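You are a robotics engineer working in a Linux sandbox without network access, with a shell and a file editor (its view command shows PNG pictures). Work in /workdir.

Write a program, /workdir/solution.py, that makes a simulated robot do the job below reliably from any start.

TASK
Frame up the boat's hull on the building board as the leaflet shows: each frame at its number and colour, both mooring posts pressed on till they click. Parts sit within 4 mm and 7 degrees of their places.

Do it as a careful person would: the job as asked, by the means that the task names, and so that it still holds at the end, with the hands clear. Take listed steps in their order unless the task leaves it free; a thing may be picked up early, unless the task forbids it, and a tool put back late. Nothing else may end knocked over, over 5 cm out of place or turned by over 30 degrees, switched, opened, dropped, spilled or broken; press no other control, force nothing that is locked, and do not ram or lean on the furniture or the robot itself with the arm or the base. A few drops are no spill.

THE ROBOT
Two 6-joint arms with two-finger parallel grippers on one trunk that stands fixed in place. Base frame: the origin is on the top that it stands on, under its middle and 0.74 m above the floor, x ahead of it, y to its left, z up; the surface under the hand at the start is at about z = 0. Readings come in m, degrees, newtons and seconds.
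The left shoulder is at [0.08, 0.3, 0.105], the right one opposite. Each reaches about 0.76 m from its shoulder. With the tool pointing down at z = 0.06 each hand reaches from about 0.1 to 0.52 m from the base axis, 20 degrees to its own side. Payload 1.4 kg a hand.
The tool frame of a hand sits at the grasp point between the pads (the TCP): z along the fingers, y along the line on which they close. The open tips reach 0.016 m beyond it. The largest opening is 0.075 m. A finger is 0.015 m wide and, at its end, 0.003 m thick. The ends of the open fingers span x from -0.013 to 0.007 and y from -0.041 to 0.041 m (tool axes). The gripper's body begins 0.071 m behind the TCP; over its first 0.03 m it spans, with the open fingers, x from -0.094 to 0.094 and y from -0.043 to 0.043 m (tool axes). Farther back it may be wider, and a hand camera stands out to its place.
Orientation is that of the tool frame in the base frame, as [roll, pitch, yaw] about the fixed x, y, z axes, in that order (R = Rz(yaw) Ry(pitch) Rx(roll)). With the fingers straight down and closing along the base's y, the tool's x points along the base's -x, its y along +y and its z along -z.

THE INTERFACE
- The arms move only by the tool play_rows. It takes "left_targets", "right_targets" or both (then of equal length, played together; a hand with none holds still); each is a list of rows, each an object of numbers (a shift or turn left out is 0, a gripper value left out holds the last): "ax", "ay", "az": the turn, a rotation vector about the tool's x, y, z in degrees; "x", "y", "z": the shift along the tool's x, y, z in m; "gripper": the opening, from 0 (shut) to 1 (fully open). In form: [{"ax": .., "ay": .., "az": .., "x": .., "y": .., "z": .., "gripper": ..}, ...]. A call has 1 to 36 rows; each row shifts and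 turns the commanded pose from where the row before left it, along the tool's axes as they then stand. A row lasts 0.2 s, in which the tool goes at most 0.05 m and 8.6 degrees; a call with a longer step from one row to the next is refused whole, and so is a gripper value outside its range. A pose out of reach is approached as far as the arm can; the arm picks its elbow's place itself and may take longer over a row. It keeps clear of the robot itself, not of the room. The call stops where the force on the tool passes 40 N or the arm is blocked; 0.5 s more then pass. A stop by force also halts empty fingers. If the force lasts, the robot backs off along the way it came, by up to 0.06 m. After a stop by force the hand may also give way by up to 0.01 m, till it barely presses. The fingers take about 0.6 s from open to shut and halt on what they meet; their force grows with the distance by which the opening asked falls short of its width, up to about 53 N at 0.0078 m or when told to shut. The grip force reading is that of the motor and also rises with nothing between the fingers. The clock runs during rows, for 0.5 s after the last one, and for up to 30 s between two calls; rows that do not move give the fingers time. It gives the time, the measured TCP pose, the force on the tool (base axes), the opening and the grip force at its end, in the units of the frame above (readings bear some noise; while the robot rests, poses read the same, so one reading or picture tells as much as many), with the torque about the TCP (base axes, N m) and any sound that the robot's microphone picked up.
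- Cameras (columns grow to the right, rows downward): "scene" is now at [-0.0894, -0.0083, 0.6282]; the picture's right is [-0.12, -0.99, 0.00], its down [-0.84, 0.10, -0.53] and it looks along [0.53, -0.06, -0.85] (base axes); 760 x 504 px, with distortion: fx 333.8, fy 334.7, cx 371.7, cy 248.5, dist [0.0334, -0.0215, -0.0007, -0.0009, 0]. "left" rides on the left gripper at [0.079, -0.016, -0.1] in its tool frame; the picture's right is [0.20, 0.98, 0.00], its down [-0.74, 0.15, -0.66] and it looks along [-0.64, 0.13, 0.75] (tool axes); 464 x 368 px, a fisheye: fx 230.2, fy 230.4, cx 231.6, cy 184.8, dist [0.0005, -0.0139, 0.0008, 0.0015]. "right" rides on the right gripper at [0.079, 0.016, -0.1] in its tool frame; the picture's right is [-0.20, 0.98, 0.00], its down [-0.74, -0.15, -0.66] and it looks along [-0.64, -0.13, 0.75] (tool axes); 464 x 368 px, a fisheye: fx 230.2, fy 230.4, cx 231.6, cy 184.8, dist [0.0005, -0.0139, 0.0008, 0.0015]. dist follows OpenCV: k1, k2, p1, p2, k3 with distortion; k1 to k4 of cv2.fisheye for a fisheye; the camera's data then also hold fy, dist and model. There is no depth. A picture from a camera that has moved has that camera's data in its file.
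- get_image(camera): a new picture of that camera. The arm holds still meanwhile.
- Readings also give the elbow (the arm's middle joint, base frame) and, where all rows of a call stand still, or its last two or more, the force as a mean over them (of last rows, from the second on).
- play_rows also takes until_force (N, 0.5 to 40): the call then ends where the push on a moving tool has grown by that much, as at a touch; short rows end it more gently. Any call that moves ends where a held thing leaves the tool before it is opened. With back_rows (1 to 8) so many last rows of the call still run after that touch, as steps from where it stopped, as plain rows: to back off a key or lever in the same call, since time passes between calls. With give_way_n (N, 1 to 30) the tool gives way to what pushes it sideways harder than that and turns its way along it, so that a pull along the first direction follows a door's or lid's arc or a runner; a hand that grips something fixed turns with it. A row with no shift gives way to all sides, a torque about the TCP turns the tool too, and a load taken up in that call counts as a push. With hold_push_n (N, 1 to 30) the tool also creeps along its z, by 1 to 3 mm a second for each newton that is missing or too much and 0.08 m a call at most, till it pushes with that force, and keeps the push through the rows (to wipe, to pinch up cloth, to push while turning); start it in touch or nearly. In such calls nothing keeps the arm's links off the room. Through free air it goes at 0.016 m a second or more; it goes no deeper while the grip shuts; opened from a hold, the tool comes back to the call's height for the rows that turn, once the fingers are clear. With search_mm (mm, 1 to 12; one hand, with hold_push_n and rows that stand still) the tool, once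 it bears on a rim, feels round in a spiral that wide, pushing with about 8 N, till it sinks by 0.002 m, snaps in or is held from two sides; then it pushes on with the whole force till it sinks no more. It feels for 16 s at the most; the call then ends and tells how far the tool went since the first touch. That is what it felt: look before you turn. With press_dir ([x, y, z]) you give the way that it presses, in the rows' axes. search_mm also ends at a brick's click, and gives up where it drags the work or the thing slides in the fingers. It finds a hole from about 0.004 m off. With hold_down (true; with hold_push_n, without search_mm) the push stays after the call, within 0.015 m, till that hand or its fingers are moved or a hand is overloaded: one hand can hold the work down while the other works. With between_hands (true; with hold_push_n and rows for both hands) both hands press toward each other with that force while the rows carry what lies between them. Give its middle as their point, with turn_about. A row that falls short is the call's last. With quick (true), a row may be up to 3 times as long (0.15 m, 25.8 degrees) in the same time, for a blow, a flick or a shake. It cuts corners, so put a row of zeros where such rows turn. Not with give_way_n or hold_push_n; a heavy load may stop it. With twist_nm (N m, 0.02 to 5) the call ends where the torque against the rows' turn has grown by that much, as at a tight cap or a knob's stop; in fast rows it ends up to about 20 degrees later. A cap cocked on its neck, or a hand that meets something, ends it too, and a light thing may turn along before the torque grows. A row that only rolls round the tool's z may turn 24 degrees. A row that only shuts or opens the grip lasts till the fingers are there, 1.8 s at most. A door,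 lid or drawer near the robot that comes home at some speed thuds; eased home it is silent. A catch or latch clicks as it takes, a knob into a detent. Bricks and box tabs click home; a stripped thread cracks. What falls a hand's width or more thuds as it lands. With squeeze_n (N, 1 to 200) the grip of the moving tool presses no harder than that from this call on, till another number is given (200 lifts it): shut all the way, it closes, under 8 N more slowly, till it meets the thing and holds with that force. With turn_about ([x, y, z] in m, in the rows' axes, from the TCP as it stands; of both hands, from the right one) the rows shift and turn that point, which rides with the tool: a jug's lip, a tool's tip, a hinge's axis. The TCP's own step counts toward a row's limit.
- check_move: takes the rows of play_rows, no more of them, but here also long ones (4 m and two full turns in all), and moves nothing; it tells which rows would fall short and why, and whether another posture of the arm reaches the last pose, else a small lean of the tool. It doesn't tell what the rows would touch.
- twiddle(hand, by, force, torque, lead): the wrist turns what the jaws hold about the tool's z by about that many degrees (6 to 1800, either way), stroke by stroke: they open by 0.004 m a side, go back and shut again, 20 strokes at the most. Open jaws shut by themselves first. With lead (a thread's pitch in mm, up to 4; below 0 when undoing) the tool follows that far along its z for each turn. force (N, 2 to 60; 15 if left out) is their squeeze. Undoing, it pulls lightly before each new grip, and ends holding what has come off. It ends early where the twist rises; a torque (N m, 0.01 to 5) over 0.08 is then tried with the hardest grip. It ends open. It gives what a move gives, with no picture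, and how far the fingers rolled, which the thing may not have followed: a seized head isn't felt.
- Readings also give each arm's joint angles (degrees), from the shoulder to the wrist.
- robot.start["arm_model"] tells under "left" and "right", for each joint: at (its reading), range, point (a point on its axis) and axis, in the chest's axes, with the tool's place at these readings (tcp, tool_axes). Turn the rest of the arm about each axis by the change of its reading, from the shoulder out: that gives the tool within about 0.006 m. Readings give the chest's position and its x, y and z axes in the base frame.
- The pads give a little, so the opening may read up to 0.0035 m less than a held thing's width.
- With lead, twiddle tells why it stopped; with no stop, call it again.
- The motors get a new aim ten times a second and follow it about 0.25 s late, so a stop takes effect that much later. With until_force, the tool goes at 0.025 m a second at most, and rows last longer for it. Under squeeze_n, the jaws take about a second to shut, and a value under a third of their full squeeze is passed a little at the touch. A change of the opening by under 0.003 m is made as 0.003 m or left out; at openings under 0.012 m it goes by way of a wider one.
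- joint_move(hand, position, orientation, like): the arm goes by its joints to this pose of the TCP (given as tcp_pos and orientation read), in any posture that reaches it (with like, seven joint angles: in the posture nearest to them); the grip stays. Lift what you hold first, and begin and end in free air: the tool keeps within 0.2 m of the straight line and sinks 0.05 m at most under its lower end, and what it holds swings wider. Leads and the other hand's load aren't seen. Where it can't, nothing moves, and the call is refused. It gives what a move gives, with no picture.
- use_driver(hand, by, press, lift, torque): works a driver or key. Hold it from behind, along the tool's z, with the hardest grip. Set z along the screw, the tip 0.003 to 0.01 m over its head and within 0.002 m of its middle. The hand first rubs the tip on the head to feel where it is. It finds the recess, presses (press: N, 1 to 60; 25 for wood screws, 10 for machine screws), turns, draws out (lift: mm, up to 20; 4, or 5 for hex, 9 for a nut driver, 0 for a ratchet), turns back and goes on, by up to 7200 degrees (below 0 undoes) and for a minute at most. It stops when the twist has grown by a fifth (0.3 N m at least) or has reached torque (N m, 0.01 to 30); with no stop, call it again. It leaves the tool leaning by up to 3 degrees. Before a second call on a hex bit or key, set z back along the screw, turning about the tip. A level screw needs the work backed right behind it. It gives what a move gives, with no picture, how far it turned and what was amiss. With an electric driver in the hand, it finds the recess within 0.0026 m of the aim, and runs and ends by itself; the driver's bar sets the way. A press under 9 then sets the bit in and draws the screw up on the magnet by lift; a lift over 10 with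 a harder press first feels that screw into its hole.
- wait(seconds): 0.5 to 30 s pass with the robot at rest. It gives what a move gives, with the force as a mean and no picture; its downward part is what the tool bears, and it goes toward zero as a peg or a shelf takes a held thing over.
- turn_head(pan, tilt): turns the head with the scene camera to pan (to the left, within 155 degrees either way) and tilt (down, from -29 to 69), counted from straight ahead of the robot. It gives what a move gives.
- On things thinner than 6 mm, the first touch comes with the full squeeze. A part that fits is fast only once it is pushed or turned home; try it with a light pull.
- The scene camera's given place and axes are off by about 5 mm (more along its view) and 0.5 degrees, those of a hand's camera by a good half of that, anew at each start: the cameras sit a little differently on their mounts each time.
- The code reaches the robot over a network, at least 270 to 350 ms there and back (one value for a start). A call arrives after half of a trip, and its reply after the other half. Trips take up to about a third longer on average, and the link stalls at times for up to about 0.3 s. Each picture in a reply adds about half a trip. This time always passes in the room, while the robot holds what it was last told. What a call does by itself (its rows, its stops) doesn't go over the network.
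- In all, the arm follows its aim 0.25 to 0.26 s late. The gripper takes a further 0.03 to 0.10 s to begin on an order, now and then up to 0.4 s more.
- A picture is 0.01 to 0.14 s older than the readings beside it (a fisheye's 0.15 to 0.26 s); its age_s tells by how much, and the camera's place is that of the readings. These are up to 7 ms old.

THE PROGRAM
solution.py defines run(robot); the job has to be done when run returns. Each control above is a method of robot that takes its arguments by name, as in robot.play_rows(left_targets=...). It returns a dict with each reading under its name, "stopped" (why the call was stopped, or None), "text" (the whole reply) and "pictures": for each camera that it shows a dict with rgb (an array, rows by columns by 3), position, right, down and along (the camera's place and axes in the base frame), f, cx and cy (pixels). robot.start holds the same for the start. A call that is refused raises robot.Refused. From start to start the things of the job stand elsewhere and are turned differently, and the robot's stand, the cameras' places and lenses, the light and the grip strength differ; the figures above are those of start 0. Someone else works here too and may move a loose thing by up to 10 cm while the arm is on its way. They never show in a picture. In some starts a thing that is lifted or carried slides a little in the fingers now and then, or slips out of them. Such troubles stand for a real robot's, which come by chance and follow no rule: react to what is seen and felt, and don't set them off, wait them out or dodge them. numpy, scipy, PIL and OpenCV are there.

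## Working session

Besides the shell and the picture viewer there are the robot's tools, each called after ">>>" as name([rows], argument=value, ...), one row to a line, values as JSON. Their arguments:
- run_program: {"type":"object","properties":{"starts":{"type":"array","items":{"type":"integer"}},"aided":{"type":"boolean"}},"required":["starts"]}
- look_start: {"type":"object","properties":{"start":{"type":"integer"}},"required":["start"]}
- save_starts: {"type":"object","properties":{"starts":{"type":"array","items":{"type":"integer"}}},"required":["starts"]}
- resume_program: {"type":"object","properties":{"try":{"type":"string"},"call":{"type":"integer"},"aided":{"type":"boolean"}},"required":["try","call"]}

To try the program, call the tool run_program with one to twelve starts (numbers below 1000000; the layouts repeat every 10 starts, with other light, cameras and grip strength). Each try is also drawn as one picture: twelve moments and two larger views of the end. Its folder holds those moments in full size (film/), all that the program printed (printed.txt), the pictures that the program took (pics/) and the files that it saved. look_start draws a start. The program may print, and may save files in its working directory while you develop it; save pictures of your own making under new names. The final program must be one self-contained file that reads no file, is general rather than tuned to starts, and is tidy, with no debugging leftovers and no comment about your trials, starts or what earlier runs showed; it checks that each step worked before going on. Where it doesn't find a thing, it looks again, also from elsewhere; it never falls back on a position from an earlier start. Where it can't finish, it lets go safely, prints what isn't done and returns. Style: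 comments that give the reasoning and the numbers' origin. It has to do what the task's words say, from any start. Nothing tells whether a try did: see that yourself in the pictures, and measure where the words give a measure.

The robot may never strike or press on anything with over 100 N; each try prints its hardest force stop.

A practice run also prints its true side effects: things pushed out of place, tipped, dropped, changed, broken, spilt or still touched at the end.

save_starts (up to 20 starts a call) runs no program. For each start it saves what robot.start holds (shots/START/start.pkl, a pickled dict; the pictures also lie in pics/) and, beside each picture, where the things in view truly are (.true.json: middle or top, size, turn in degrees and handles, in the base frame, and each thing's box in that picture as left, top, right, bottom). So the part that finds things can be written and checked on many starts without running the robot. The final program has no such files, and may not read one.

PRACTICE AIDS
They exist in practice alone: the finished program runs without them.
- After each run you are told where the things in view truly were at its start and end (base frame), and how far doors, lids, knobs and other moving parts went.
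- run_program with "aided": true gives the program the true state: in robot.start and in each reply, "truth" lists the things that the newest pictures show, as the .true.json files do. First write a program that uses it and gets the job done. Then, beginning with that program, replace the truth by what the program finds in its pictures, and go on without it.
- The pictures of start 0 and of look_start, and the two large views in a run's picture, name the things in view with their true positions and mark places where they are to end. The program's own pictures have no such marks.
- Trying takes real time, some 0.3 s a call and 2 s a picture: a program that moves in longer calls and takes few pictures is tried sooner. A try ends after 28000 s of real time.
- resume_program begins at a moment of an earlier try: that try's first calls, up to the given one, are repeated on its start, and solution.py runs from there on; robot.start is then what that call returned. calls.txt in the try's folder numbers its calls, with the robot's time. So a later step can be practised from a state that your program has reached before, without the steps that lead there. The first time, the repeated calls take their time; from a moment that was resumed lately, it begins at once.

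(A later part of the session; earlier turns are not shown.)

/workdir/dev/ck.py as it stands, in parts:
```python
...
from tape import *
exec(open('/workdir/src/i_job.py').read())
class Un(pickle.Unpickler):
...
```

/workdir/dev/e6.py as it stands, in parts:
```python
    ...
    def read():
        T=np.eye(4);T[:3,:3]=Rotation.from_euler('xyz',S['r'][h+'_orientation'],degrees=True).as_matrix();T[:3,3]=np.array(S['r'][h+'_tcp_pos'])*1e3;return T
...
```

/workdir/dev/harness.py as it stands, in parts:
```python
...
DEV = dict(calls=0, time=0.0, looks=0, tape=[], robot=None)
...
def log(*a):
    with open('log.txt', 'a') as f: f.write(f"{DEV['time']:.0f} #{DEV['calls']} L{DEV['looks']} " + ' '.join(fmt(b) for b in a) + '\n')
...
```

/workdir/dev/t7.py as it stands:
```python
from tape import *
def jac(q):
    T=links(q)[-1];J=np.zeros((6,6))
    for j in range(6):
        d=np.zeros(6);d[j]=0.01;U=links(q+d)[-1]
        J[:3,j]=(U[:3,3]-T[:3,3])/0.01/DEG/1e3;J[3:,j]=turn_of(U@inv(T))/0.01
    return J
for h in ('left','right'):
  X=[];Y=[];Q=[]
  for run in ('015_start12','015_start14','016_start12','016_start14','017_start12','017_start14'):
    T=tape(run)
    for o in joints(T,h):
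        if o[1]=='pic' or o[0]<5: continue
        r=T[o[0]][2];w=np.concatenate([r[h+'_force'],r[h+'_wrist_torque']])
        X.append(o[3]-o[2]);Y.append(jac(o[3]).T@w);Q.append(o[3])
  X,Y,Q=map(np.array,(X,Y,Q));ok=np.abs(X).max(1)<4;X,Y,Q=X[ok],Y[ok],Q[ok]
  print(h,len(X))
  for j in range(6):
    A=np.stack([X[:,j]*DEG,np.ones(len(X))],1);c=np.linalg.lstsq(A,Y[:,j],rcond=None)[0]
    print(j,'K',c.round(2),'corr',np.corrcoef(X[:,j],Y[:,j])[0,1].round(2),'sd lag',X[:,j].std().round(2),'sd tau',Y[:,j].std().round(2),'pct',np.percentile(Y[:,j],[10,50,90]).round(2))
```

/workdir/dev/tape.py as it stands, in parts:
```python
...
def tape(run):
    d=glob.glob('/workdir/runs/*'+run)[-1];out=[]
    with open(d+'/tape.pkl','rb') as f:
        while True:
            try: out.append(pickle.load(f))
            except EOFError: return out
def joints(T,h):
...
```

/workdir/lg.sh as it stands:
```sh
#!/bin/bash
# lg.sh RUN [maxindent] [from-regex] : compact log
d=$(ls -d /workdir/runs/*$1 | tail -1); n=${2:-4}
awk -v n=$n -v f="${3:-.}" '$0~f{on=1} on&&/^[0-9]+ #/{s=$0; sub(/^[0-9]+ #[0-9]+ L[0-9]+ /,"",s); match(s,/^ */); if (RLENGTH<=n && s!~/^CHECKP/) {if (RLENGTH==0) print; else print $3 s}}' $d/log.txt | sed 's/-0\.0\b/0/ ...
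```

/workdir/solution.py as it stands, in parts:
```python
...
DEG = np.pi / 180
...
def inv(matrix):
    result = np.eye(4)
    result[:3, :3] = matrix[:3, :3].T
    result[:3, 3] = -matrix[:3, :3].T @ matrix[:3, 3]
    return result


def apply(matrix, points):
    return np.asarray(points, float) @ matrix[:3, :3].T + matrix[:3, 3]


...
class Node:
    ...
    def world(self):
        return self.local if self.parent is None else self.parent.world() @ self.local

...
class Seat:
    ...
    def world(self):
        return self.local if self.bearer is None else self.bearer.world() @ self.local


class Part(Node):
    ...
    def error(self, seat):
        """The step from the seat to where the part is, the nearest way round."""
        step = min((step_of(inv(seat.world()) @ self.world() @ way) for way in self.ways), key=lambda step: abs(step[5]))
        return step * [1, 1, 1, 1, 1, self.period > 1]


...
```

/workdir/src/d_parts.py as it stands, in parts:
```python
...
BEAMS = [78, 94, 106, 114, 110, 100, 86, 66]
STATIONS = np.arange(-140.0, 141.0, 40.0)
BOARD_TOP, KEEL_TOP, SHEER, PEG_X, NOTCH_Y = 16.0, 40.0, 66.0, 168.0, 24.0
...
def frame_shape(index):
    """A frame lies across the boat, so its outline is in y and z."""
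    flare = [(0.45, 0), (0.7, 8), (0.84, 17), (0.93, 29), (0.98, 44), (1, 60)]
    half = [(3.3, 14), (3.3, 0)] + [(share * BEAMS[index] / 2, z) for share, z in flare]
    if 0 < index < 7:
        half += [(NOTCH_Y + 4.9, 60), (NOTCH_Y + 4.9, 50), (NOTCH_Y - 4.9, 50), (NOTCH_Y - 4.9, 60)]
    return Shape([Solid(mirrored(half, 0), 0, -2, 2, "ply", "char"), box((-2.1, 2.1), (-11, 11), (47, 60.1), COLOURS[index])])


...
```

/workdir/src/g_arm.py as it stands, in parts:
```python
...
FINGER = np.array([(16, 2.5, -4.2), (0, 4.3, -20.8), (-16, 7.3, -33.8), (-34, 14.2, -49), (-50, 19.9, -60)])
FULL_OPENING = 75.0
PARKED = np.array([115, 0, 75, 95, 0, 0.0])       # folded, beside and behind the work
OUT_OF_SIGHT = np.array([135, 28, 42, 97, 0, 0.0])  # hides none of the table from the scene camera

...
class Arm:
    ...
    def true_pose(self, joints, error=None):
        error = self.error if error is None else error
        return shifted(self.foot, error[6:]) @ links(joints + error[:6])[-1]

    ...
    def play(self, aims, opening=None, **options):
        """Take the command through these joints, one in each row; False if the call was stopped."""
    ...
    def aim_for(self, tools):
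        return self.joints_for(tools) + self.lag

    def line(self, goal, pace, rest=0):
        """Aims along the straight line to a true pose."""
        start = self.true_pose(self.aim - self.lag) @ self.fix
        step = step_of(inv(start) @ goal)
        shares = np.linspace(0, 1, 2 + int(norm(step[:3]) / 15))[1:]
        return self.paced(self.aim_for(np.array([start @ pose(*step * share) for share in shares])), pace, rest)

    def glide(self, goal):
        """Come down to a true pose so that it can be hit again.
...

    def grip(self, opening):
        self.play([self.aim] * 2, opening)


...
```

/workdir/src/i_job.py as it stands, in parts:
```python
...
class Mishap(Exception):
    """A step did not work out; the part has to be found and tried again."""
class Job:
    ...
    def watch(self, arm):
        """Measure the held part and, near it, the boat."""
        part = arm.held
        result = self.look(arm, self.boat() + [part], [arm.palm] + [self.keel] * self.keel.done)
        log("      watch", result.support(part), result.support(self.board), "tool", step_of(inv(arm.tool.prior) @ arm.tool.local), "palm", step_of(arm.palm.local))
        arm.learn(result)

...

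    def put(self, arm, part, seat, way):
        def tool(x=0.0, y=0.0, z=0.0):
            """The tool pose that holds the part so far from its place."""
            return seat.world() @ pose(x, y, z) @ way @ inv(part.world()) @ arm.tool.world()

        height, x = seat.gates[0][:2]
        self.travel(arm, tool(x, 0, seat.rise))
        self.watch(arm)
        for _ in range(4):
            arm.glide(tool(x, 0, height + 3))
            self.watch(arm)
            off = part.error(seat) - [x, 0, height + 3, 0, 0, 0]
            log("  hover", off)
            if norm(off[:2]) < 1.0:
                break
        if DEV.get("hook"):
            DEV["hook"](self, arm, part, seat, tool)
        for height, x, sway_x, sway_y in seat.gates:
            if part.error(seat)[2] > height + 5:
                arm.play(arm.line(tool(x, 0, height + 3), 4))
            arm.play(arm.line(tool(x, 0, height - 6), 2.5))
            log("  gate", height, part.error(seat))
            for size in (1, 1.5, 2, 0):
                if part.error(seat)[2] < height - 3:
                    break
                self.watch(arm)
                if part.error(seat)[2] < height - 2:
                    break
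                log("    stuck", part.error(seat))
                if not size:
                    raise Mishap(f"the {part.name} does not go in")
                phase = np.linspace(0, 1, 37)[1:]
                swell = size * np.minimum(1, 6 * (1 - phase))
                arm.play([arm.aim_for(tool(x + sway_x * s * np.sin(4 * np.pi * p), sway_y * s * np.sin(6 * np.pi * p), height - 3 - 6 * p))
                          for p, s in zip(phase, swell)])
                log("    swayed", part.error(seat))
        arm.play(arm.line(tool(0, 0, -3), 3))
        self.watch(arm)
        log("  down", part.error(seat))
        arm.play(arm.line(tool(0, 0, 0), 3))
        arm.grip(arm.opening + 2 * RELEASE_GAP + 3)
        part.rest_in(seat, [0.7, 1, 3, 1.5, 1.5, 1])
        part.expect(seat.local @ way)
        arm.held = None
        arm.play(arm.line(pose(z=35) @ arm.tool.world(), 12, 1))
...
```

View /workdir/tmp/a.png

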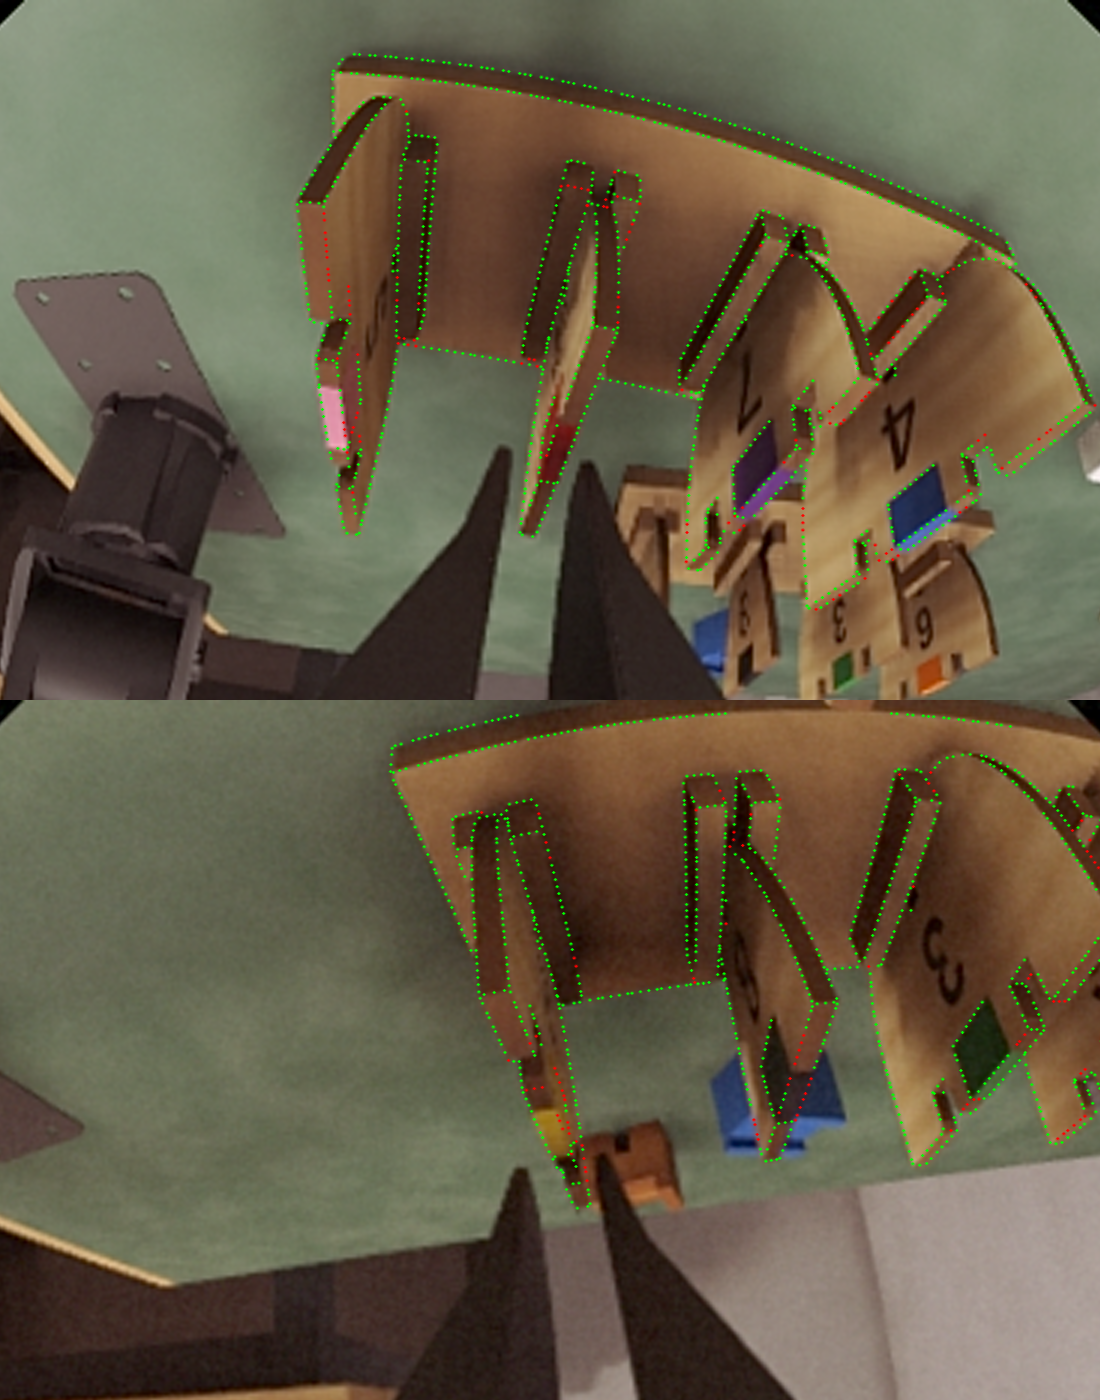

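```bash
cd /workdir && python3 - <<'E'
p='src/d_parts.py';s=open(p).read()
s=s.replace('''    flare = [(0.45, 0), (0.7, 8), (0.84, 17), (0.93, 29), (0.98, 44), (1, 60)]
    half = [(3.3, 14), (3.3, 0)] + [(share * BEAMS[index] / 2, z) for share, z in flare]
''','''    power, half_beam = 2 / FULLNESS[index], BEAMS[index] / 2
    half = [(3.3, 14), (3.3, 0)] + [(half_beam * np.sin(angle) ** power, 60 - 60 * np.cos(angle) ** power)
                                    for angle in np.array([8, 20, 35, 50, 65, 78]) * DEG] + [(half_beam, 60)]
''')
s=s.replace("STATIONS = np","FULLNESS = [2.55, 3.0, 3.5, 3.75, 3.45, 3.0, 2.23, 1.93]  # exponents of their superellipses\nSTATIONS = np")
open(p,'w').write(s)

p='src/g_arm.py';s=open(p).read()
s=s.replace('''    def grip(self''','''    def springs(self, point):
        """For a force at a point of the load: the change of aim for each newton, and the give in mm."""
        local = apply(inv(self.true_pose(self.joints)), point)
        lever = np.array([apply(self.true_pose(self.joints + nudge), local) - point for nudge in np.eye(6) * 0.01]) * 100
        change = lever / STIFFNESS[:, None] / 1000 / DEG ** 2
        return change, lever.T @ change

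    def grip(self''')
s=s.replace("FULL_OPENING = 75.0\n","FULL_OPENING = 75.0\nSTIFFNESS = np.array([200, 150, 170, 80, 20, 10.0])  # N m / rad, from the joints' give under a push\n")
open(p,'w').write(s)

p='src/i_job.py';s=open(p).read()
a=s.index('        if DEV.get("hook"):');b=s.index('        arm.play(arm.line(tool(0, 0, -3), 3))')
s=s[:a]+'''        if DEV.get("hook"):
            DEV["hook"](self, arm, part, seat, tool)
        if not self.lower(arm, part, seat, tool):
            raise Mishap(f"the {part.name} does not go in")
'''+s[b:]
s=s.replace('''    def put(self''','''    def lower(self, arm, part, seat, tool):
        """Take the part down through its gates, swaying it under a light push where it catches."""
        for height, x, *sway in seat.gates:
            change, give = arm.springs(part.world()[:3, 3])
            ways = seat.world()[:3, :3].T  # pushes along the seat's axes that give 1 mm each in free air
            nudges = [change @ way / (way @ give @ way) for way in ways]
            there = arm.aim_for(tool(x, 0, height - 1))
            path = arm.line(tool(x, 0, height + 3), 4) if part.error(seat)[2] > height + 5 else []
            arm.play(path + [(there + (path or [arm.aim])[-1]) / 2, there, there - 3 * nudges[2], there - 5 * nudges[2]])
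            log("  gate", height, part.error(seat))
            for size in (9, 12, 15, 0):
                if part.error(seat)[2] < height - 3:
                    break
                self.watch(arm)
                if part.error(seat)[2] < height - 2:
                    break
                log("    stuck", part.error(seat), np.diag(give))
                if not size:
                    return False
                phase = np.linspace(0, 1, 37)[1:, None]
                swell = size * np.minimum(1, 8 * (1 - phase)) * np.minimum(1, 0.5 + phase)
                arm.play(there + swell * (bool(sway[0]) * np.sin(4 * np.pi * phase) * nudges[0] + bool(sway[1]) * np.sin(6 * np.pi * phase) * nudges[1])
                         - (6 + 4 * phase) * nudges[2])
                log("    swayed", part.error(seat))
        return True

    def put(self''')
open(p,'w').write(s)
E
cat > dev/hook1.py <<'E'
def hook(job, arm, part, seat, tool):
    if part not in DEV['which'](job): return
    h, x0 = seat.gates[0][:2]
    for dx, dy in DEV['offs']:
        t = lambda x=0., y=0., z=0.: tool(x + dx, y + dy, z)
        arm.glide(t(x0, 0, h + 3)); job.watch(arm)
        log('TRIAL', dx, dy, part.error(seat))
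        ok = job.lower(arm, part, seat, t); log(' OUT', ok)
        arm.play(arm.line(tool(x0 / 2, 0, seat.gates[-1][0] + 4), 4)); arm.play(arm.line(tool(x0, 0, h + 8), 5))
    arm.glide(tool(x0, 0, h + 3))
    if part is not job.keel: raise SystemError('enough')
DEV['hook'] = hook
DEV['which'] = lambda job: [job.keel] + job.frames
DEV['offs'] = [(0, 3), (0, -3), (3, 0), (-3, 3), (0, 4.5), (3, -4)]
E
cat > mk.sh <<'E'
#!/bin/bash
cd /workdir; (echo "import os; os.environ['OPENBLAS_NUM_THREADS']='1'"; for f in src/*.py; do cat $f; done; cat dev/harness.py "$@") > solution.py; python3 -c "import solution"
E
./mk.sh dev/hook1.py
```

```text
(no output)
```

>>> run_program(starts=[14,12], aided=true)

```text
start 14: the program ran to its end; ended at 529 s after 209 calls; force stops 0; side effects: hf frame2 is still touched; picture: runs/018_start14/film.png
truly, at the start (base frame, m): plywood keel middle [0.274, 0.208, 0.049], turned -90.0 degrees; hull frame middle [0.182, -0.176, 0.04], turned -96.0 degrees; hull frame middle [0.228, -0.181, 0.04], turned -96.0 degrees; hull frame middle [0.274, -0.186, 0.04], turned -96.0 degrees; hull frame middle [0.32, -0.191, 0.04], turned -96.0 degrees; hull frame middle [0.278, -0.333, 0.04], turned -87.0 degrees; hull frame middle [0.324, -0.331, 0.04], turned -87.0 degrees; hull frame middle [0.369, -0.329, 0.04], turned -87.0 degrees; hull frame middle [0.415, -0.326, 0.04], turned -87.0 degrees; motor bed middle [0.3, -0.508, 0.016], turned -77.0 degrees; servo bed middle [0.356, -0.45, 0.016], turned -111.0 degrees; ballast saddle middle [0.515, -0.454, 0.012], turned -84.0 degrees; deck stringer middle [0.195, 0.211, 0.023], turned -90.0 degrees; deck stringer middle [0.235, 0.205, 0.023], turned -90.0 degrees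; pointed foredeck middle [0.614, -0.318, 0.008], turned -91.0 degrees; rounded afterdeck middle [0.493, 0.331, 0.008], turned -125.0 degrees
truly, at the end (base frame, m): plywood keel middle [0.489, -0.008, 0.059], turned -90.0 degrees; hull frame middle [0.182, -0.176, 0.04], turned -96.0 degrees; hull frame middle [0.228, -0.181, 0.04], turned -96.0 degrees; hull frame middle [0.274, -0.186, 0.04], turned -96.0 degrees; hull frame middle [0.32, -0.191, 0.04], turned -96.0 degrees; hull frame middle [0.493, -0.023, 0.09], turned 0.0 degrees; hull frame middle [0.327, -0.33, 0.04], turned -88.0 degrees; hull frame middle [0.373, -0.329, 0.04], turned -88.0 degrees; hull frame middle [0.419, -0.327, 0.04], turned -88.0 degrees; motor bed middle [0.3, -0.508, 0.016], turned -77.0 degrees; servo bed middle [0.356, -0.45, 0.016], turned -111.0 degrees; ballast saddle middle [0.515, -0.454, 0.012], turned -84.0 degrees; deck stringer middle [0.195, 0.211, 0.023], turned -90.0 degrees; deck stringer middle [0.235, 0.205, 0.023], turned -90.0 degrees; pointed foredeck middle [0.614, -0.318, 0.008], turned -91.0 degrees; rounded afterdeck middle [0.493, 0.331, 0.008], turned -125.0 degrees
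CRASH SystemError('enough')

start 12: the program ran to its end; ended at 596 s after 217 calls; force stops 0; side effects: hf frame2 is still touched; picture: runs/018_start12/film.png
truly, at the start (base frame, m): plywood keel middle [0.356, 0.266, 0.049], turned -100.0 degrees; hull frame middle [0.239, -0.227, 0.04], turned -76.0 degrees; hull frame middle [0.284, -0.217, 0.04], turned -76.0 degrees; hull frame middle [0.328, -0.206, 0.04], turned -76.0 degrees; hull frame middle [0.373, -0.195, 0.04], turned -76.0 degrees; hull frame middle [0.258, -0.358, 0.04], turned -84.0 degrees; hull frame middle [0.304, -0.353, 0.04], turned -84.0 degrees; hull frame middle [0.35, -0.348, 0.04], turned -84.0 degrees; hull frame middle [0.396, -0.343, 0.04], turned -84.0 degrees; motor bed middle [0.27, -0.457, 0.016], turned -94.0 degrees; servo bed middle [0.375, -0.444, 0.016], turned -54.0 degrees; ballast saddle middle [0.449, -0.504, 0.012], turned -119.0 degrees; deck stringer middle [0.279, 0.283, 0.023], turned -100.0 degrees; deck stringer middle [0.318, 0.27, 0.023], turned -100.0 degrees; pointed foredeck middle [0.582, -0.337, 0.008], turned -85.0 degrees; rounded afterdeck middle [0.518, 0.318, 0.008], turned -54.0 degrees
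truly, at the end (base frame, m): plywood keel middle [0.489, -0.008, 0.059], turned -90.0 degrees; hull frame middle [0.239, -0.227, 0.04], turned -76.0 degrees; hull frame middle [0.284, -0.217, 0.04], turned -76.0 degrees; hull frame middle [0.328, -0.206, 0.04], turned -76.0 degrees; hull frame middle [0.373, -0.195, 0.04], turned -76.0 degrees; hull frame middle [0.491, 0.018, 0.09], turned 0.0 degrees; hull frame middle [0.307, -0.353, 0.04], turned -84.0 degrees; hull frame middle [0.353, -0.348, 0.04], turned -84.0 degrees; hull frame middle [0.399, -0.343, 0.04], turned -84.0 degrees; motor bed middle [0.27, -0.457, 0.016], turned -94.0 degrees; servo bed middle [0.375, -0.444, 0.016], turned -54.0 degrees; ballast saddle middle [0.449, -0.504, 0.012], turned -119.0 degrees; deck stringer middle [0.28, 0.283, 0.023], turned -100.0 degrees; deck stringer middle [0.318, 0.27, 0.023], turned -100.0 degrees; pointed foredeck middle [0.582, -0.337, 0.008], turned -85.0 degrees; rounded afterdeck middle [0.518, 0.318, 0.008], turned -54.0 degrees
CRASH SystemError('enough')
```

```bash
cd /workdir && for s in 14 12; do ./lg.sh 018_start$s 4 PLAN | grep -E 'TRIAL|gate|swayed|OUT|PLAN' | sed -E 's/^[0-9]+ #[0-9]+ L[0-9]+ //; s/^L[0-9]+ //; s/\[([^ ]+ [^ ]+ [^ ]+) [^]]*\]/[\1]/; s/gate /g/; s/swayed/SW/' | tr '\n' ' ' | sed 's/TRIAL/\nT/g; s/PLAN/\nPLAN/g'; echo; ./lg.sh 018_start$s 4 PLAN | grep stuck | sed -n '1p;$p'; done
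```

```text
PLAN keel right home 35.00 [-1.4 0 24.9] 1.21 
T 0 3 [12.7 4.2 25.2] g22 [11.2 6.9 22.1] SW [8.5 8.0 22.4] SW [8.7 10.8 22.9] SW [8.7 11.2 23.4] OUT False 
T 0 -3 [12.6 -2.6 22.8] g22 [12.3 -1.8 19.8] SW [15.6 -1.8 14.5] g9 [-1.0 -1.4 8.6] SW [1.5 -0.3 1.9] OUT True 
T 3 0 [15.3 0.8 22.8] g22 [15.8 -0.5 18.0] g9 [1.6 0.2 7.1] SW [-0.3 -0.3 1.4] OUT True 
T -3 3 [10.4 4.9 23.6] g22 [8.3 4.3 21.7] SW [6.1 7.3 22.6] SW [5.3 8.9 23.5] SW [5.7 10.3 23.2] OUT False 
T 0 4.50 [11.8 3.2 24.3] g22 [11.6 4.8 21.5] SW [8.7 7.4 22.4] SW [6.3 8.1 23.2] SW [8.9 11.7 23.0] OUT False 
T 3 -4 [15.2 -4.5 22.9] g22 [14.7 -4.9 21.6] SW [19.2 0.5 15.3] g9 [2.9 -0.3 7.9] OUT True g22 [14.1 -0.9 19.0] g9 [0.2 -0.4 6.8] 
PLAN frame 2 right stop 35.00 [0 -7.6 46.9] 15.30 
T 0 3 [0.3 3.7 37.7] g34 [0.6 1.8 28.9] g20 [1.0 0.4 12.7] g14 [1.6 0.6 7.4] OUT True 
T 0 -3 [0.7 -4.4 34.9] g34 [1.2 -3.4 30.1] g20 [1.6 -3.9 14.7] g14 [1.3 -3.8 13.1] SW [-0.8 -1.7 8.8] OUT True 
T 3 0 [4.6 0 34.0] g34 [3.6 -1.5 28.1] g20 [2.9 -0.7 19.5] SW [3.4 -0.7 19.8] SW [2.2 -1.1 20.0] SW [0.7 -2.2 13.0] g14 [1.4 -1.3 9.8] OUT True 
T -3 3 [-2.1 5.0 35.2] g34 [-2.3 5.3 34.0] SW [-4.9 9.2 34.3] SW [-6.8 1.5 30.5] g20 [-3.6 0.7 20.8] SW [-4.8 -0.2 19.2] SW [-5.5 -1.4 21.0] SW [-5.0 -0.4 20.4] OUT False 
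T 0 4.50 [2.3 7.0 34.5] g34 [1.5 7.0 33.9] SW [1.3 2.2 28.5] g20 [2.3 5.7 19.2] SW [-2.6 3.7 14.8] g14 [-1.5 5.0 14.6] SW [-0.3 10.2 14.0] SW [0.1 13.4 15.1] SW [-1.6 14.2 14.8] OUT False 
T 3 -4 [3.7 -3.4 35.3] g34 [3.9 -2.7 33.1] SW [2.8 -9.0 25.9] g20 [3.2 -3.7 20.1] SW [-2.4 -5.5 14.9] g14 [-1.3 -4.1 14.4] SW [-0.3 -2.5 8.8] OUT True 
L24 stuck [11.4 7.5 22.4 1.0 -0.1 -0.1] [2.3 2.6 2.4]
L80 stuck [-0.4 -4.2 13.9 1.2 1.2 -0.7] [1.9 3.7 2.5]

PLAN keel left home 35.00 [1.4 0 24.9] 1.85 
T 0 3 [11.7 2.2 23.6] g22 [12.3 2.8 21.5] SW [14.9 9.6 22.2] SW [14.1 11.5 22.5] SW [13.0 10.1 22.6] OUT False 
T 0 -3 [11.3 -2.1 22.6] g22 [12.0 -1.5 20.9] SW [11.3 -1.7 18.1] g9 [-1.7 0 7.1] OUT True 
T 3 0 [15.0 -2.1 24.5] g22 [15.7 0 17.8] g9 [-1.1 -0.3 4.8] OUT True 
T -3 3 [9.8 2.4 25.2] g22 [9.1 2.1 20.8] SW [8.3 -0.5 14.5] g9 [-1.4 1.0 9.0] SW [-0.4 0 5.7] OUT True 
T 0 4.50 [11.5 4.6 25.7] g22 [13.4 4.8 21.6] SW [15.4 9.9 22.5] SW [15.4 12.1 22.8] SW [14.9 14.8 19.6] g9 [8.4 15.9 13.4] SW [10.2 13.7 12.5] SW [10.6 14.3 13.4] SW [9.9 14.3 13.4] OUT False 
T 3 -4 [13.7 -5.4 21.9] g22 [15.7 -1.3 19.8] SW [13.6 -1.1 15.3] g9 [2.8 -0.3 8.0] SW [3.4 -0.1 5.2] OUT True g22 [12.9 0.1 17.6] g9 [-2.2 1.0 7.2] SW [-1.2 0.6 3.5] 
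PLAN frame 2 right stop 35.00 [0 -0.6 46.9] 13.83 
T 0 3 [-0.5 3.2 37.1] g34 [-0.6 2.8 32.1] SW [1.5 0.1 25.6] g20 [0.9 0.8 14.9] g14 [0.7 0.9 9.6] OUT True 
T 0 -3 [0 -4.5 35.4] g34 [0.3 -4.4 32.4] SW [-3.8 -0.5 29.4] g20 [-2.3 0.3 20.7] SW [-5.0 -0.3 18.6] SW [-6.8 0 19.5] SW [-6.1 0.7 19.6] OUT False 
T 3 0 [4.3 2.2 37.5] g34 [4.4 0.2 30.9] g20 [3.6 0.5 18.5] SW [2.9 0.6 18.6] SW [-0.6 1.3 19.9] SW [-6.8 0.1 19.8] OUT False 
T -3 3 [-1.6 4.0 35.6] g34 [-2.1 4.0 32.8] SW [-3.5 0.9 28.7] g20 [-1.7 1.1 19.0] SW [-4.7 -0.5 18.8] SW [-7.0 -0.5 19.5] SW [-10.2 0.1 19.8] OUT False 
T 0 4.50 [0.6 6.1 38.0] g34 [1.5 5.4 33.3] SW [-0.2 1.4 28.3] g20 [1.5 1.6 16.1] g14 [1.8 2.8 14.0] SW [-0.6 7.4 13.0] SW [-1.0 11.8 14.3] SW [0.9 14.1 13.5] OUT False 
T 3 -4 [2.8 -6.2 35.6] g34 [3.5 -4.7 32.9] SW [0.8 -6.4 27.8] g20 [2.4 -5.4 16.5] g14 [2.6 -5.2 13.4] SW [-1.4 -2.9 8.8] OUT True 
L23 stuck [12.7 2.6 22.8 0.2 -0.2 0] [2.5 2.6 2.5]
L82 stuck [-0.1 -7.2 14.0 0.2 0.6 -0.5] [2.1 3.6 2.5]
```

```bash
cd /workdir/dev && grep -E 'TRIAL|swayed' ../runs/018_start14/log.txt | head -4; cat > t8.py <<'E'
from tape import *
exec(open('t7.py').read().split('for h in')[0].split('from tape import *')[1])
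run,h,a,b=sys.argv[1],sys.argv[2],int(sys.argv[3]),int(sys.argv[4])
T=tape(run)
for o in joints(T,h):
    if o[1]=='pic' or not a<=o[0]<=b: continue
    r=T[o[0]][2];w=np.concatenate([r[h+'_force'],r[h+'_wrist_torque']])
    print(o[0],o[1],'aim',o[2].round(1),'lag',(o[3]-o[2]).round(1),'tau',(jac(o[3]).T@w).round(1),'F',w[:3],'d',o[4].round(1))
E
python3 t8.py 018_start14 right 41 52
```

```text
95 #43 L23 TRIAL 0 3 [12.7 4.2 25.2 1.0 0.0 0.4]
106 #46 L24     swayed [8.5 8.0 22.4 0.9 0.4 -0.4]
114 #48 L25     swayed [8.7 10.8 22.9 1.7 0.4 0.1]
123 #50 L26     swayed [8.7 11.2 23.4 1.8 -0.1 0.1]
42 9 aim [28.5 47.2 37.1 75.8 29.5 60.9] lag [-0.2  0.5 -0.5  1.2  0.7  1. ] tau [-0.5  0.4 -0.  -0.3 -0.2  0.1] F [ 1.8  0.1 -0.9] d [-2.  -1.6 -2.3]
44 4 aim [28.4 48.6 36.4 76.6 29.5 60.6] lag [-0.2 -0.2 -0.3 -0.   0.6  0.8] tau [-0.5 -3.3 -2.5 -0.9 -0.1  0.1] F [3.  0.9 6.6] d [1.8 0.5 3.6]
46 36 aim [28.4 49.  36.6 76.7 29.2 60.6] lag [-0.1 -0.2 -0.9 -0.3  1.1  0.3] tau [-0.6 -4.7 -3.4 -1.1  0.   0.2] F [3.1 0.7 9.4] d [3.5 3.9 7.8]
48 36 aim [28.4 49.  36.6 76.7 29.2 60.6] lag [-0.2 -0.7  0.1 -1.6  0.9  0.8] tau [ 0.5 -3.1 -1.3  0.4  0.3 -0. ] F [-2.7 -0.9  6.4] d [5.6 3.7 7.5]
50 36 aim [28.4 49.  36.6 76.7 29.2 60.6] lag [-0.1 -0.5 -0.3 -1.3  0.7  0.6] tau [-0.1 -4.7 -3.5 -1.3  0.2  0.2] F [3.5 1.8 9.3] d [6.  3.7 7.9]
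52 3 aim [29.1 47.2 40.4 72.6 29.8 59.4] lag [-0.5 -0.3 -1.   0.3 -0.4  1.7] tau [-2.3 -5.3 -3.8 -1.3 -0.4  0.3] F [ 4.6 -2.3 10.4] d [ 7.2 -3.7  7.5]
```

```bash
cd /workdir && wc -l src/*.py dev/*.py && cat mk.sh lg.sh && cat src/a_base.py src/b_shape.py
```

```text
    67 src/a_base.py
   126 src/b_shape.py
   284 src/c_vision.py
    86 src/d_parts.py
    54 src/e_kin.py
   125 src/f_find.py
   235 src/g_arm.py
   142 src/h_plan.py
   255 src/i_job.py
     6 dev/L.py
     7 dev/Z.py
    10 dev/a14.py
     6 dev/a4.py
    32 dev/cam.py
    12 dev/ck.py
    87 dev/dv.py
    28 dev/e1.py
    36 dev/e2.py
    42 dev/e3.py
    31 dev/e4.py
    31 dev/e5.py
    23 dev/e6.py
    22 dev/e7.py
    17 dev/e8.py
    25 dev/e9.py
    63 dev/harness.py
    14 dev/hook1.py
    18 dev/k0.py
    47 dev/kin.py
    19 dev/lay.py
    26 dev/m_arm.py
    36 dev/m_arm2.py
    17 dev/m_bed.py
    30 dev/m_board.py
    22 dev/m_deck.py
    22 dev/m_fing.py
    34 dev/m_fing2.py
    26 dev/m_frame.py
    38 dev/m_keel.py
    12 dev/mont.py
    22 dev/p1.py
    22 dev/p2.py
    29 dev/p3.py
     8 dev/plot.py
    13 dev/q1.py
     6 dev/q2.py
    13 dev/show.py
    18 dev/sv.py
     9 dev/t1.py
    27 dev/t10.py
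    10 dev/t11.py
     8 dev/t2.py
     6 dev/t3.py
    24 dev/t4.py
    13 dev/t5.py
     9 dev/t6.py
    20 dev/t7.py
     8 dev/t8.py
    18 dev/t9.py
    25 dev/tape.py
    57 dev/xlib.py
  2578 total
#!/bin/bash
cd /workdir; (echo "import os; os.environ['OPENBLAS_NUM_THREADS']='1'"; for f in src/*.py; do cat $f; done; cat dev/harness.py "$@") > solution.py; python3 -c "import solution"
#!/bin/bash
# lg.sh RUN [maxindent] [from-regex] : compact log
d=$(ls -d /workdir/runs/*$1 | tail -1); n=${2:-4}
awk -v n=$n -v f="${3:-.}" '$0~f{on=1} on&&/^[0-9]+ #/{s=$0; sub(/^[0-9]+ #[0-9]+ L[0-9]+ /,"",s); match(s,/^ */); if (RLENGTH<=n && s!~/^CHECKP/) {if (RLENGTH==0) print; else print $3 s}}' $d/log.txt | sed 's/-0\.0\b/0/g; s/\b0\.0\b/0/g; s/  */ /g' | cut -c1-${W:-170}
import itertools

import cv2
import numpy as np
from scipy.linalg import block_diag
from scipy.optimize import linear_sum_assignment
from scipy.spatial.transform import Rotation

# ---------------------------------------------------------------- poses
# Lengths are in mm and angles in degrees, except at the robot's interface.
# A pose is a 4 x 4 matrix; a "step" is (x, y, z, turn about x, y, z).

DEG = np.pi / 180
UP = np.array([0.0, 0.0, 1.0])


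def turn(vector):
    """Rotation matrix of a rotation vector."""
    return cv2.Rodrigues(np.asarray(vector, float) * DEG)[0]


def turn_of(matrix):
    """Rotation vector of a rotation matrix."""
    return Rotation.from_matrix(matrix[:3, :3]).as_rotvec(degrees=True)


def pose(x=0.0, y=0.0, z=0.0, ax=0.0, ay=0.0, az=0.0):
    result = np.eye(4)
    result[:3, :3] = turn([ax, ay, az])
    result[:3, 3] = x, y, z
    return result


def step_of(matrix):
    return np.concatenate([matrix[:3, 3], turn_of(matrix)])


def inv(matrix):
    result = np.eye(4)
    result[:3, :3] = matrix[:3, :3].T
    result[:3, 3] = -matrix[:3, :3].T @ matrix[:3, 3]
    return result


def apply(matrix, points):
    return np.asarray(points, float) @ matrix[:3, :3].T + matrix[:3, 3]


def shifted(matrix, offset):
    """The same pose, moved along the outer frame's axes."""
    result = matrix.copy()
    result[:3, 3] += offset
    return result


def yaw_of(matrix):
    return np.arctan2(matrix[1, 0], matrix[0, 0]) / DEG


def unit(vectors):
    return vectors / (np.linalg.norm(vectors, axis=-1, keepdims=True) + 1e-12)


def norm(vector):
    return float(np.linalg.norm(vector))


# ---------------------------------------------------------------- shapes

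# Typical colours in the pictures, with white made neutral.  Only their ratios are used.
PAINTS = dict(table=(82, 98, 76), white=(215, 215, 215), wood=(125, 93, 55), deck=(204, 187, 142),
              cedar=(125, 70, 44), char=(88, 50, 29), ply=(140, 113, 68), brass=(115, 88, 26), hand=(35, 32, 32), lead=(65, 60, 57),
              copper=(105, 55, 24), navy=(29, 52, 108), red=(165, 28, 26), yellow=(205, 180, 35),
              green=(50, 120, 42), blue=(35, 75, 160), pink=(210, 135, 160), orange=(205, 108, 28),
              purple=(98, 40, 132), black=(30, 27, 28))
PAINT_INDEX = {name: index for index, name in enumerate(PAINTS)}
TABLE = PAINT_INDEX["table"]
PAINT_LOG = np.log(np.array(list(PAINTS.values())) + 10.0)


def slab(start, way, low, high):
    """Distances at which rays enter and leave a box."""
    one, other = (low - start) / way, (high - start) / way
    return np.minimum(one, other).max(1), np.maximum(one, other).min(1)


def box_distance(points, low, high):
    return np.linalg.norm(np.maximum(low - points, points - high).clip(0), axis=-1)


class Solid:
    """An outline drawn out from `low` to `high` along one axis (0, 1, 2 for x, y, z).

    `rim` is the paint of its walls, where they differ, as the charred edges of plywood do."""

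    def __init__(self, outline, axis, low, high, paint, rim=None):
        self.outline, self.axis = np.array(outline, float), axis
        self.paint, self.rim = PAINT_INDEX[paint], PAINT_INDEX[rim or paint]
        self.plane = [k for k in range(3) if k != axis]
        self.sides = np.roll(self.outline, -1, 0) - self.outline
        self.low, self.high = self.lift(self.outline.min(0), low), self.lift(self.outline.max(0), high)
        self.is_box = len(self.outline) == 4 and not self.sides.prod(1).any()

    def lift(self, flat, level):
        return np.insert(np.asarray(flat, float), self.axis, level, -1)

    def hit(self, start, way):
        near, far = slab(start, way, self.low, self.high)
        result = np.where((near < far) & (near > 0), near, np.inf)
        some = np.nonzero(np.isfinite(result))[0]
        if self.is_box or not len(some):
            return result
        flat, corner = way[some][:, self.plane], self.outline - start[self.plane]
        cross = flat[:, :1] * self.sides[:, 1] - flat[:, 1:] * self.sides[:, 0] + 1e-15
        at = (corner[:, 0] * self.sides[:, 1] - corner[:, 1] * self.sides[:, 0]) / cross
        part = (corner[:, 0] * flat[:, 1:] - corner[:, 1] * flat[:, :1]) / cross
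        ahead = (part >= 0) & (part < 1) & (at > near[some, None] - 1e-6)
        wall = np.where(ahead & (at < far[some, None]), at, np.inf).min(1)
        result[some] = np.where(ahead.sum(1) % 2 == 1, near[some], wall)
        return result

    def paint_at(self, points):
        inward = np.minimum(points - self.low, self.high - points)[:, self.axis]
        return np.where(inward > 1e-3, self.rim, self.paint)

    def distance(self, points):
        flat, level = points[:, self.plane], points[:, self.axis]
        beyond = np.maximum(self.low[self.axis] - level, level - self.high[self.axis])
        offset = flat[:, None] - self.outline
        share = ((offset * self.sides).sum(-1) / (self.sides ** 2).sum(-1)).clip(0, 1)
        aside = np.linalg.norm(offset - share[..., None] * self.sides, axis=-1).min(1)
        level_with = (offset[..., 1] >= 0) != (offset[..., 1] >= self.sides[:, 1])
        ahead = (offset[..., 1] * self.sides[:, 0] - offset[..., 0] * self.sides[:, 1]) * self.sides[:, 1] > 0
        aside[(level_with & ahead).sum(1) % 2 == 1] *= -1
        return np.hypot(aside.clip(0), beyond.clip(0)) + np.maximum(aside, beyond).clip(None, 0)

    def edges(self):
        """Each edge's ends, the normals of its two faces, and whether it is a real corner."""
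        area = (self.outline[:, 0] * self.sides[:, 1] - self.outline[:, 1] * self.sides[:, 0]).sum()
        walls = self.lift(unit(self.sides[:, ::-1] * [1, -1]) * np.sign(area), 0)
        lid, low, high = np.eye(3)[self.axis], self.low[self.axis], self.high[self.axis]
        for k, (corner, side) in enumerate(zip(self.outline, self.sides)):
            yield self.lift(corner, low), self.lift(corner + side, low), (walls[k], -lid), True
            yield self.lift(corner, high), self.lift(corner + side, high), (walls[k], lid), True
            yield self.lift(corner, low), self.lift(corner, high), (walls[k], walls[k - 1]), walls[k] @ walls[k - 1] < 0.8


class Shape:
    """Solids, with points every millimetre or so along their edges."""

    def __init__(self, solids):
        self.solids = solids
        self.low = np.min([solid.low for solid in solids], 0)
        self.high = np.max([solid.high for solid in solids], 0)
        self.corners = np.stack(np.meshgrid(*zip(self.low, self.high)), -1).reshape(8, 3)
        rows = []
        for index, solid in enumerate(solids):
            for one, other, faces, sharp in solid.edges():
                length = norm(other - one)
                count = int(length / 1.2)
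                rows += [(one + (other - one) * (k + 0.5) / count, (other - one) / length, length / count,
                          faces, sharp, index) for k in range(count)]
        self.points, self.along, self.pitch, self.faces, self.sharp, self.solid = map(np.array, zip(*rows))

    def bounds(self, start, way):
        return slab(start, way, self.low, self.high)

    def distance(self, points, limits):
        """Distance of each point from the shape, where that is under its limit."""
        result = limits.copy()
        near = np.nonzero(box_distance(points, self.low, self.high) <= limits.clip(0))[0]
        for solid in self.solids if len(near) else []:
            some = near[box_distance(points[near], solid.low, solid.high) <= result[near].clip(0)]
            result[some] = np.minimum(result[some], solid.distance(points[some]))
        return result


def box(xs, ys, zs, paint):
    (x0, x1), (y0, y1) = sorted(xs), sorted(ys)
    return Solid([(x0, y0), (x1, y0), (x1, y1), (x0, y1)], 2, min(zs), max(zs), paint)


def rod(x, radius, low, high, paint):
    angles = np.arange(16) * np.pi / 8
    return Solid(np.stack([x + radius * np.cos(angles), radius * np.sin(angles)], 1), 2, low, high, paint)


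def mirrored(half, axis):
    """A whole outline from its half, mirrored in the given coordinate."""
    flip = np.array([-1, 1] if axis == 0 else [1, -1])
    return list(half) + [tuple(flip * point) for point in np.array(half, float)[::-1] if point[axis]]
```

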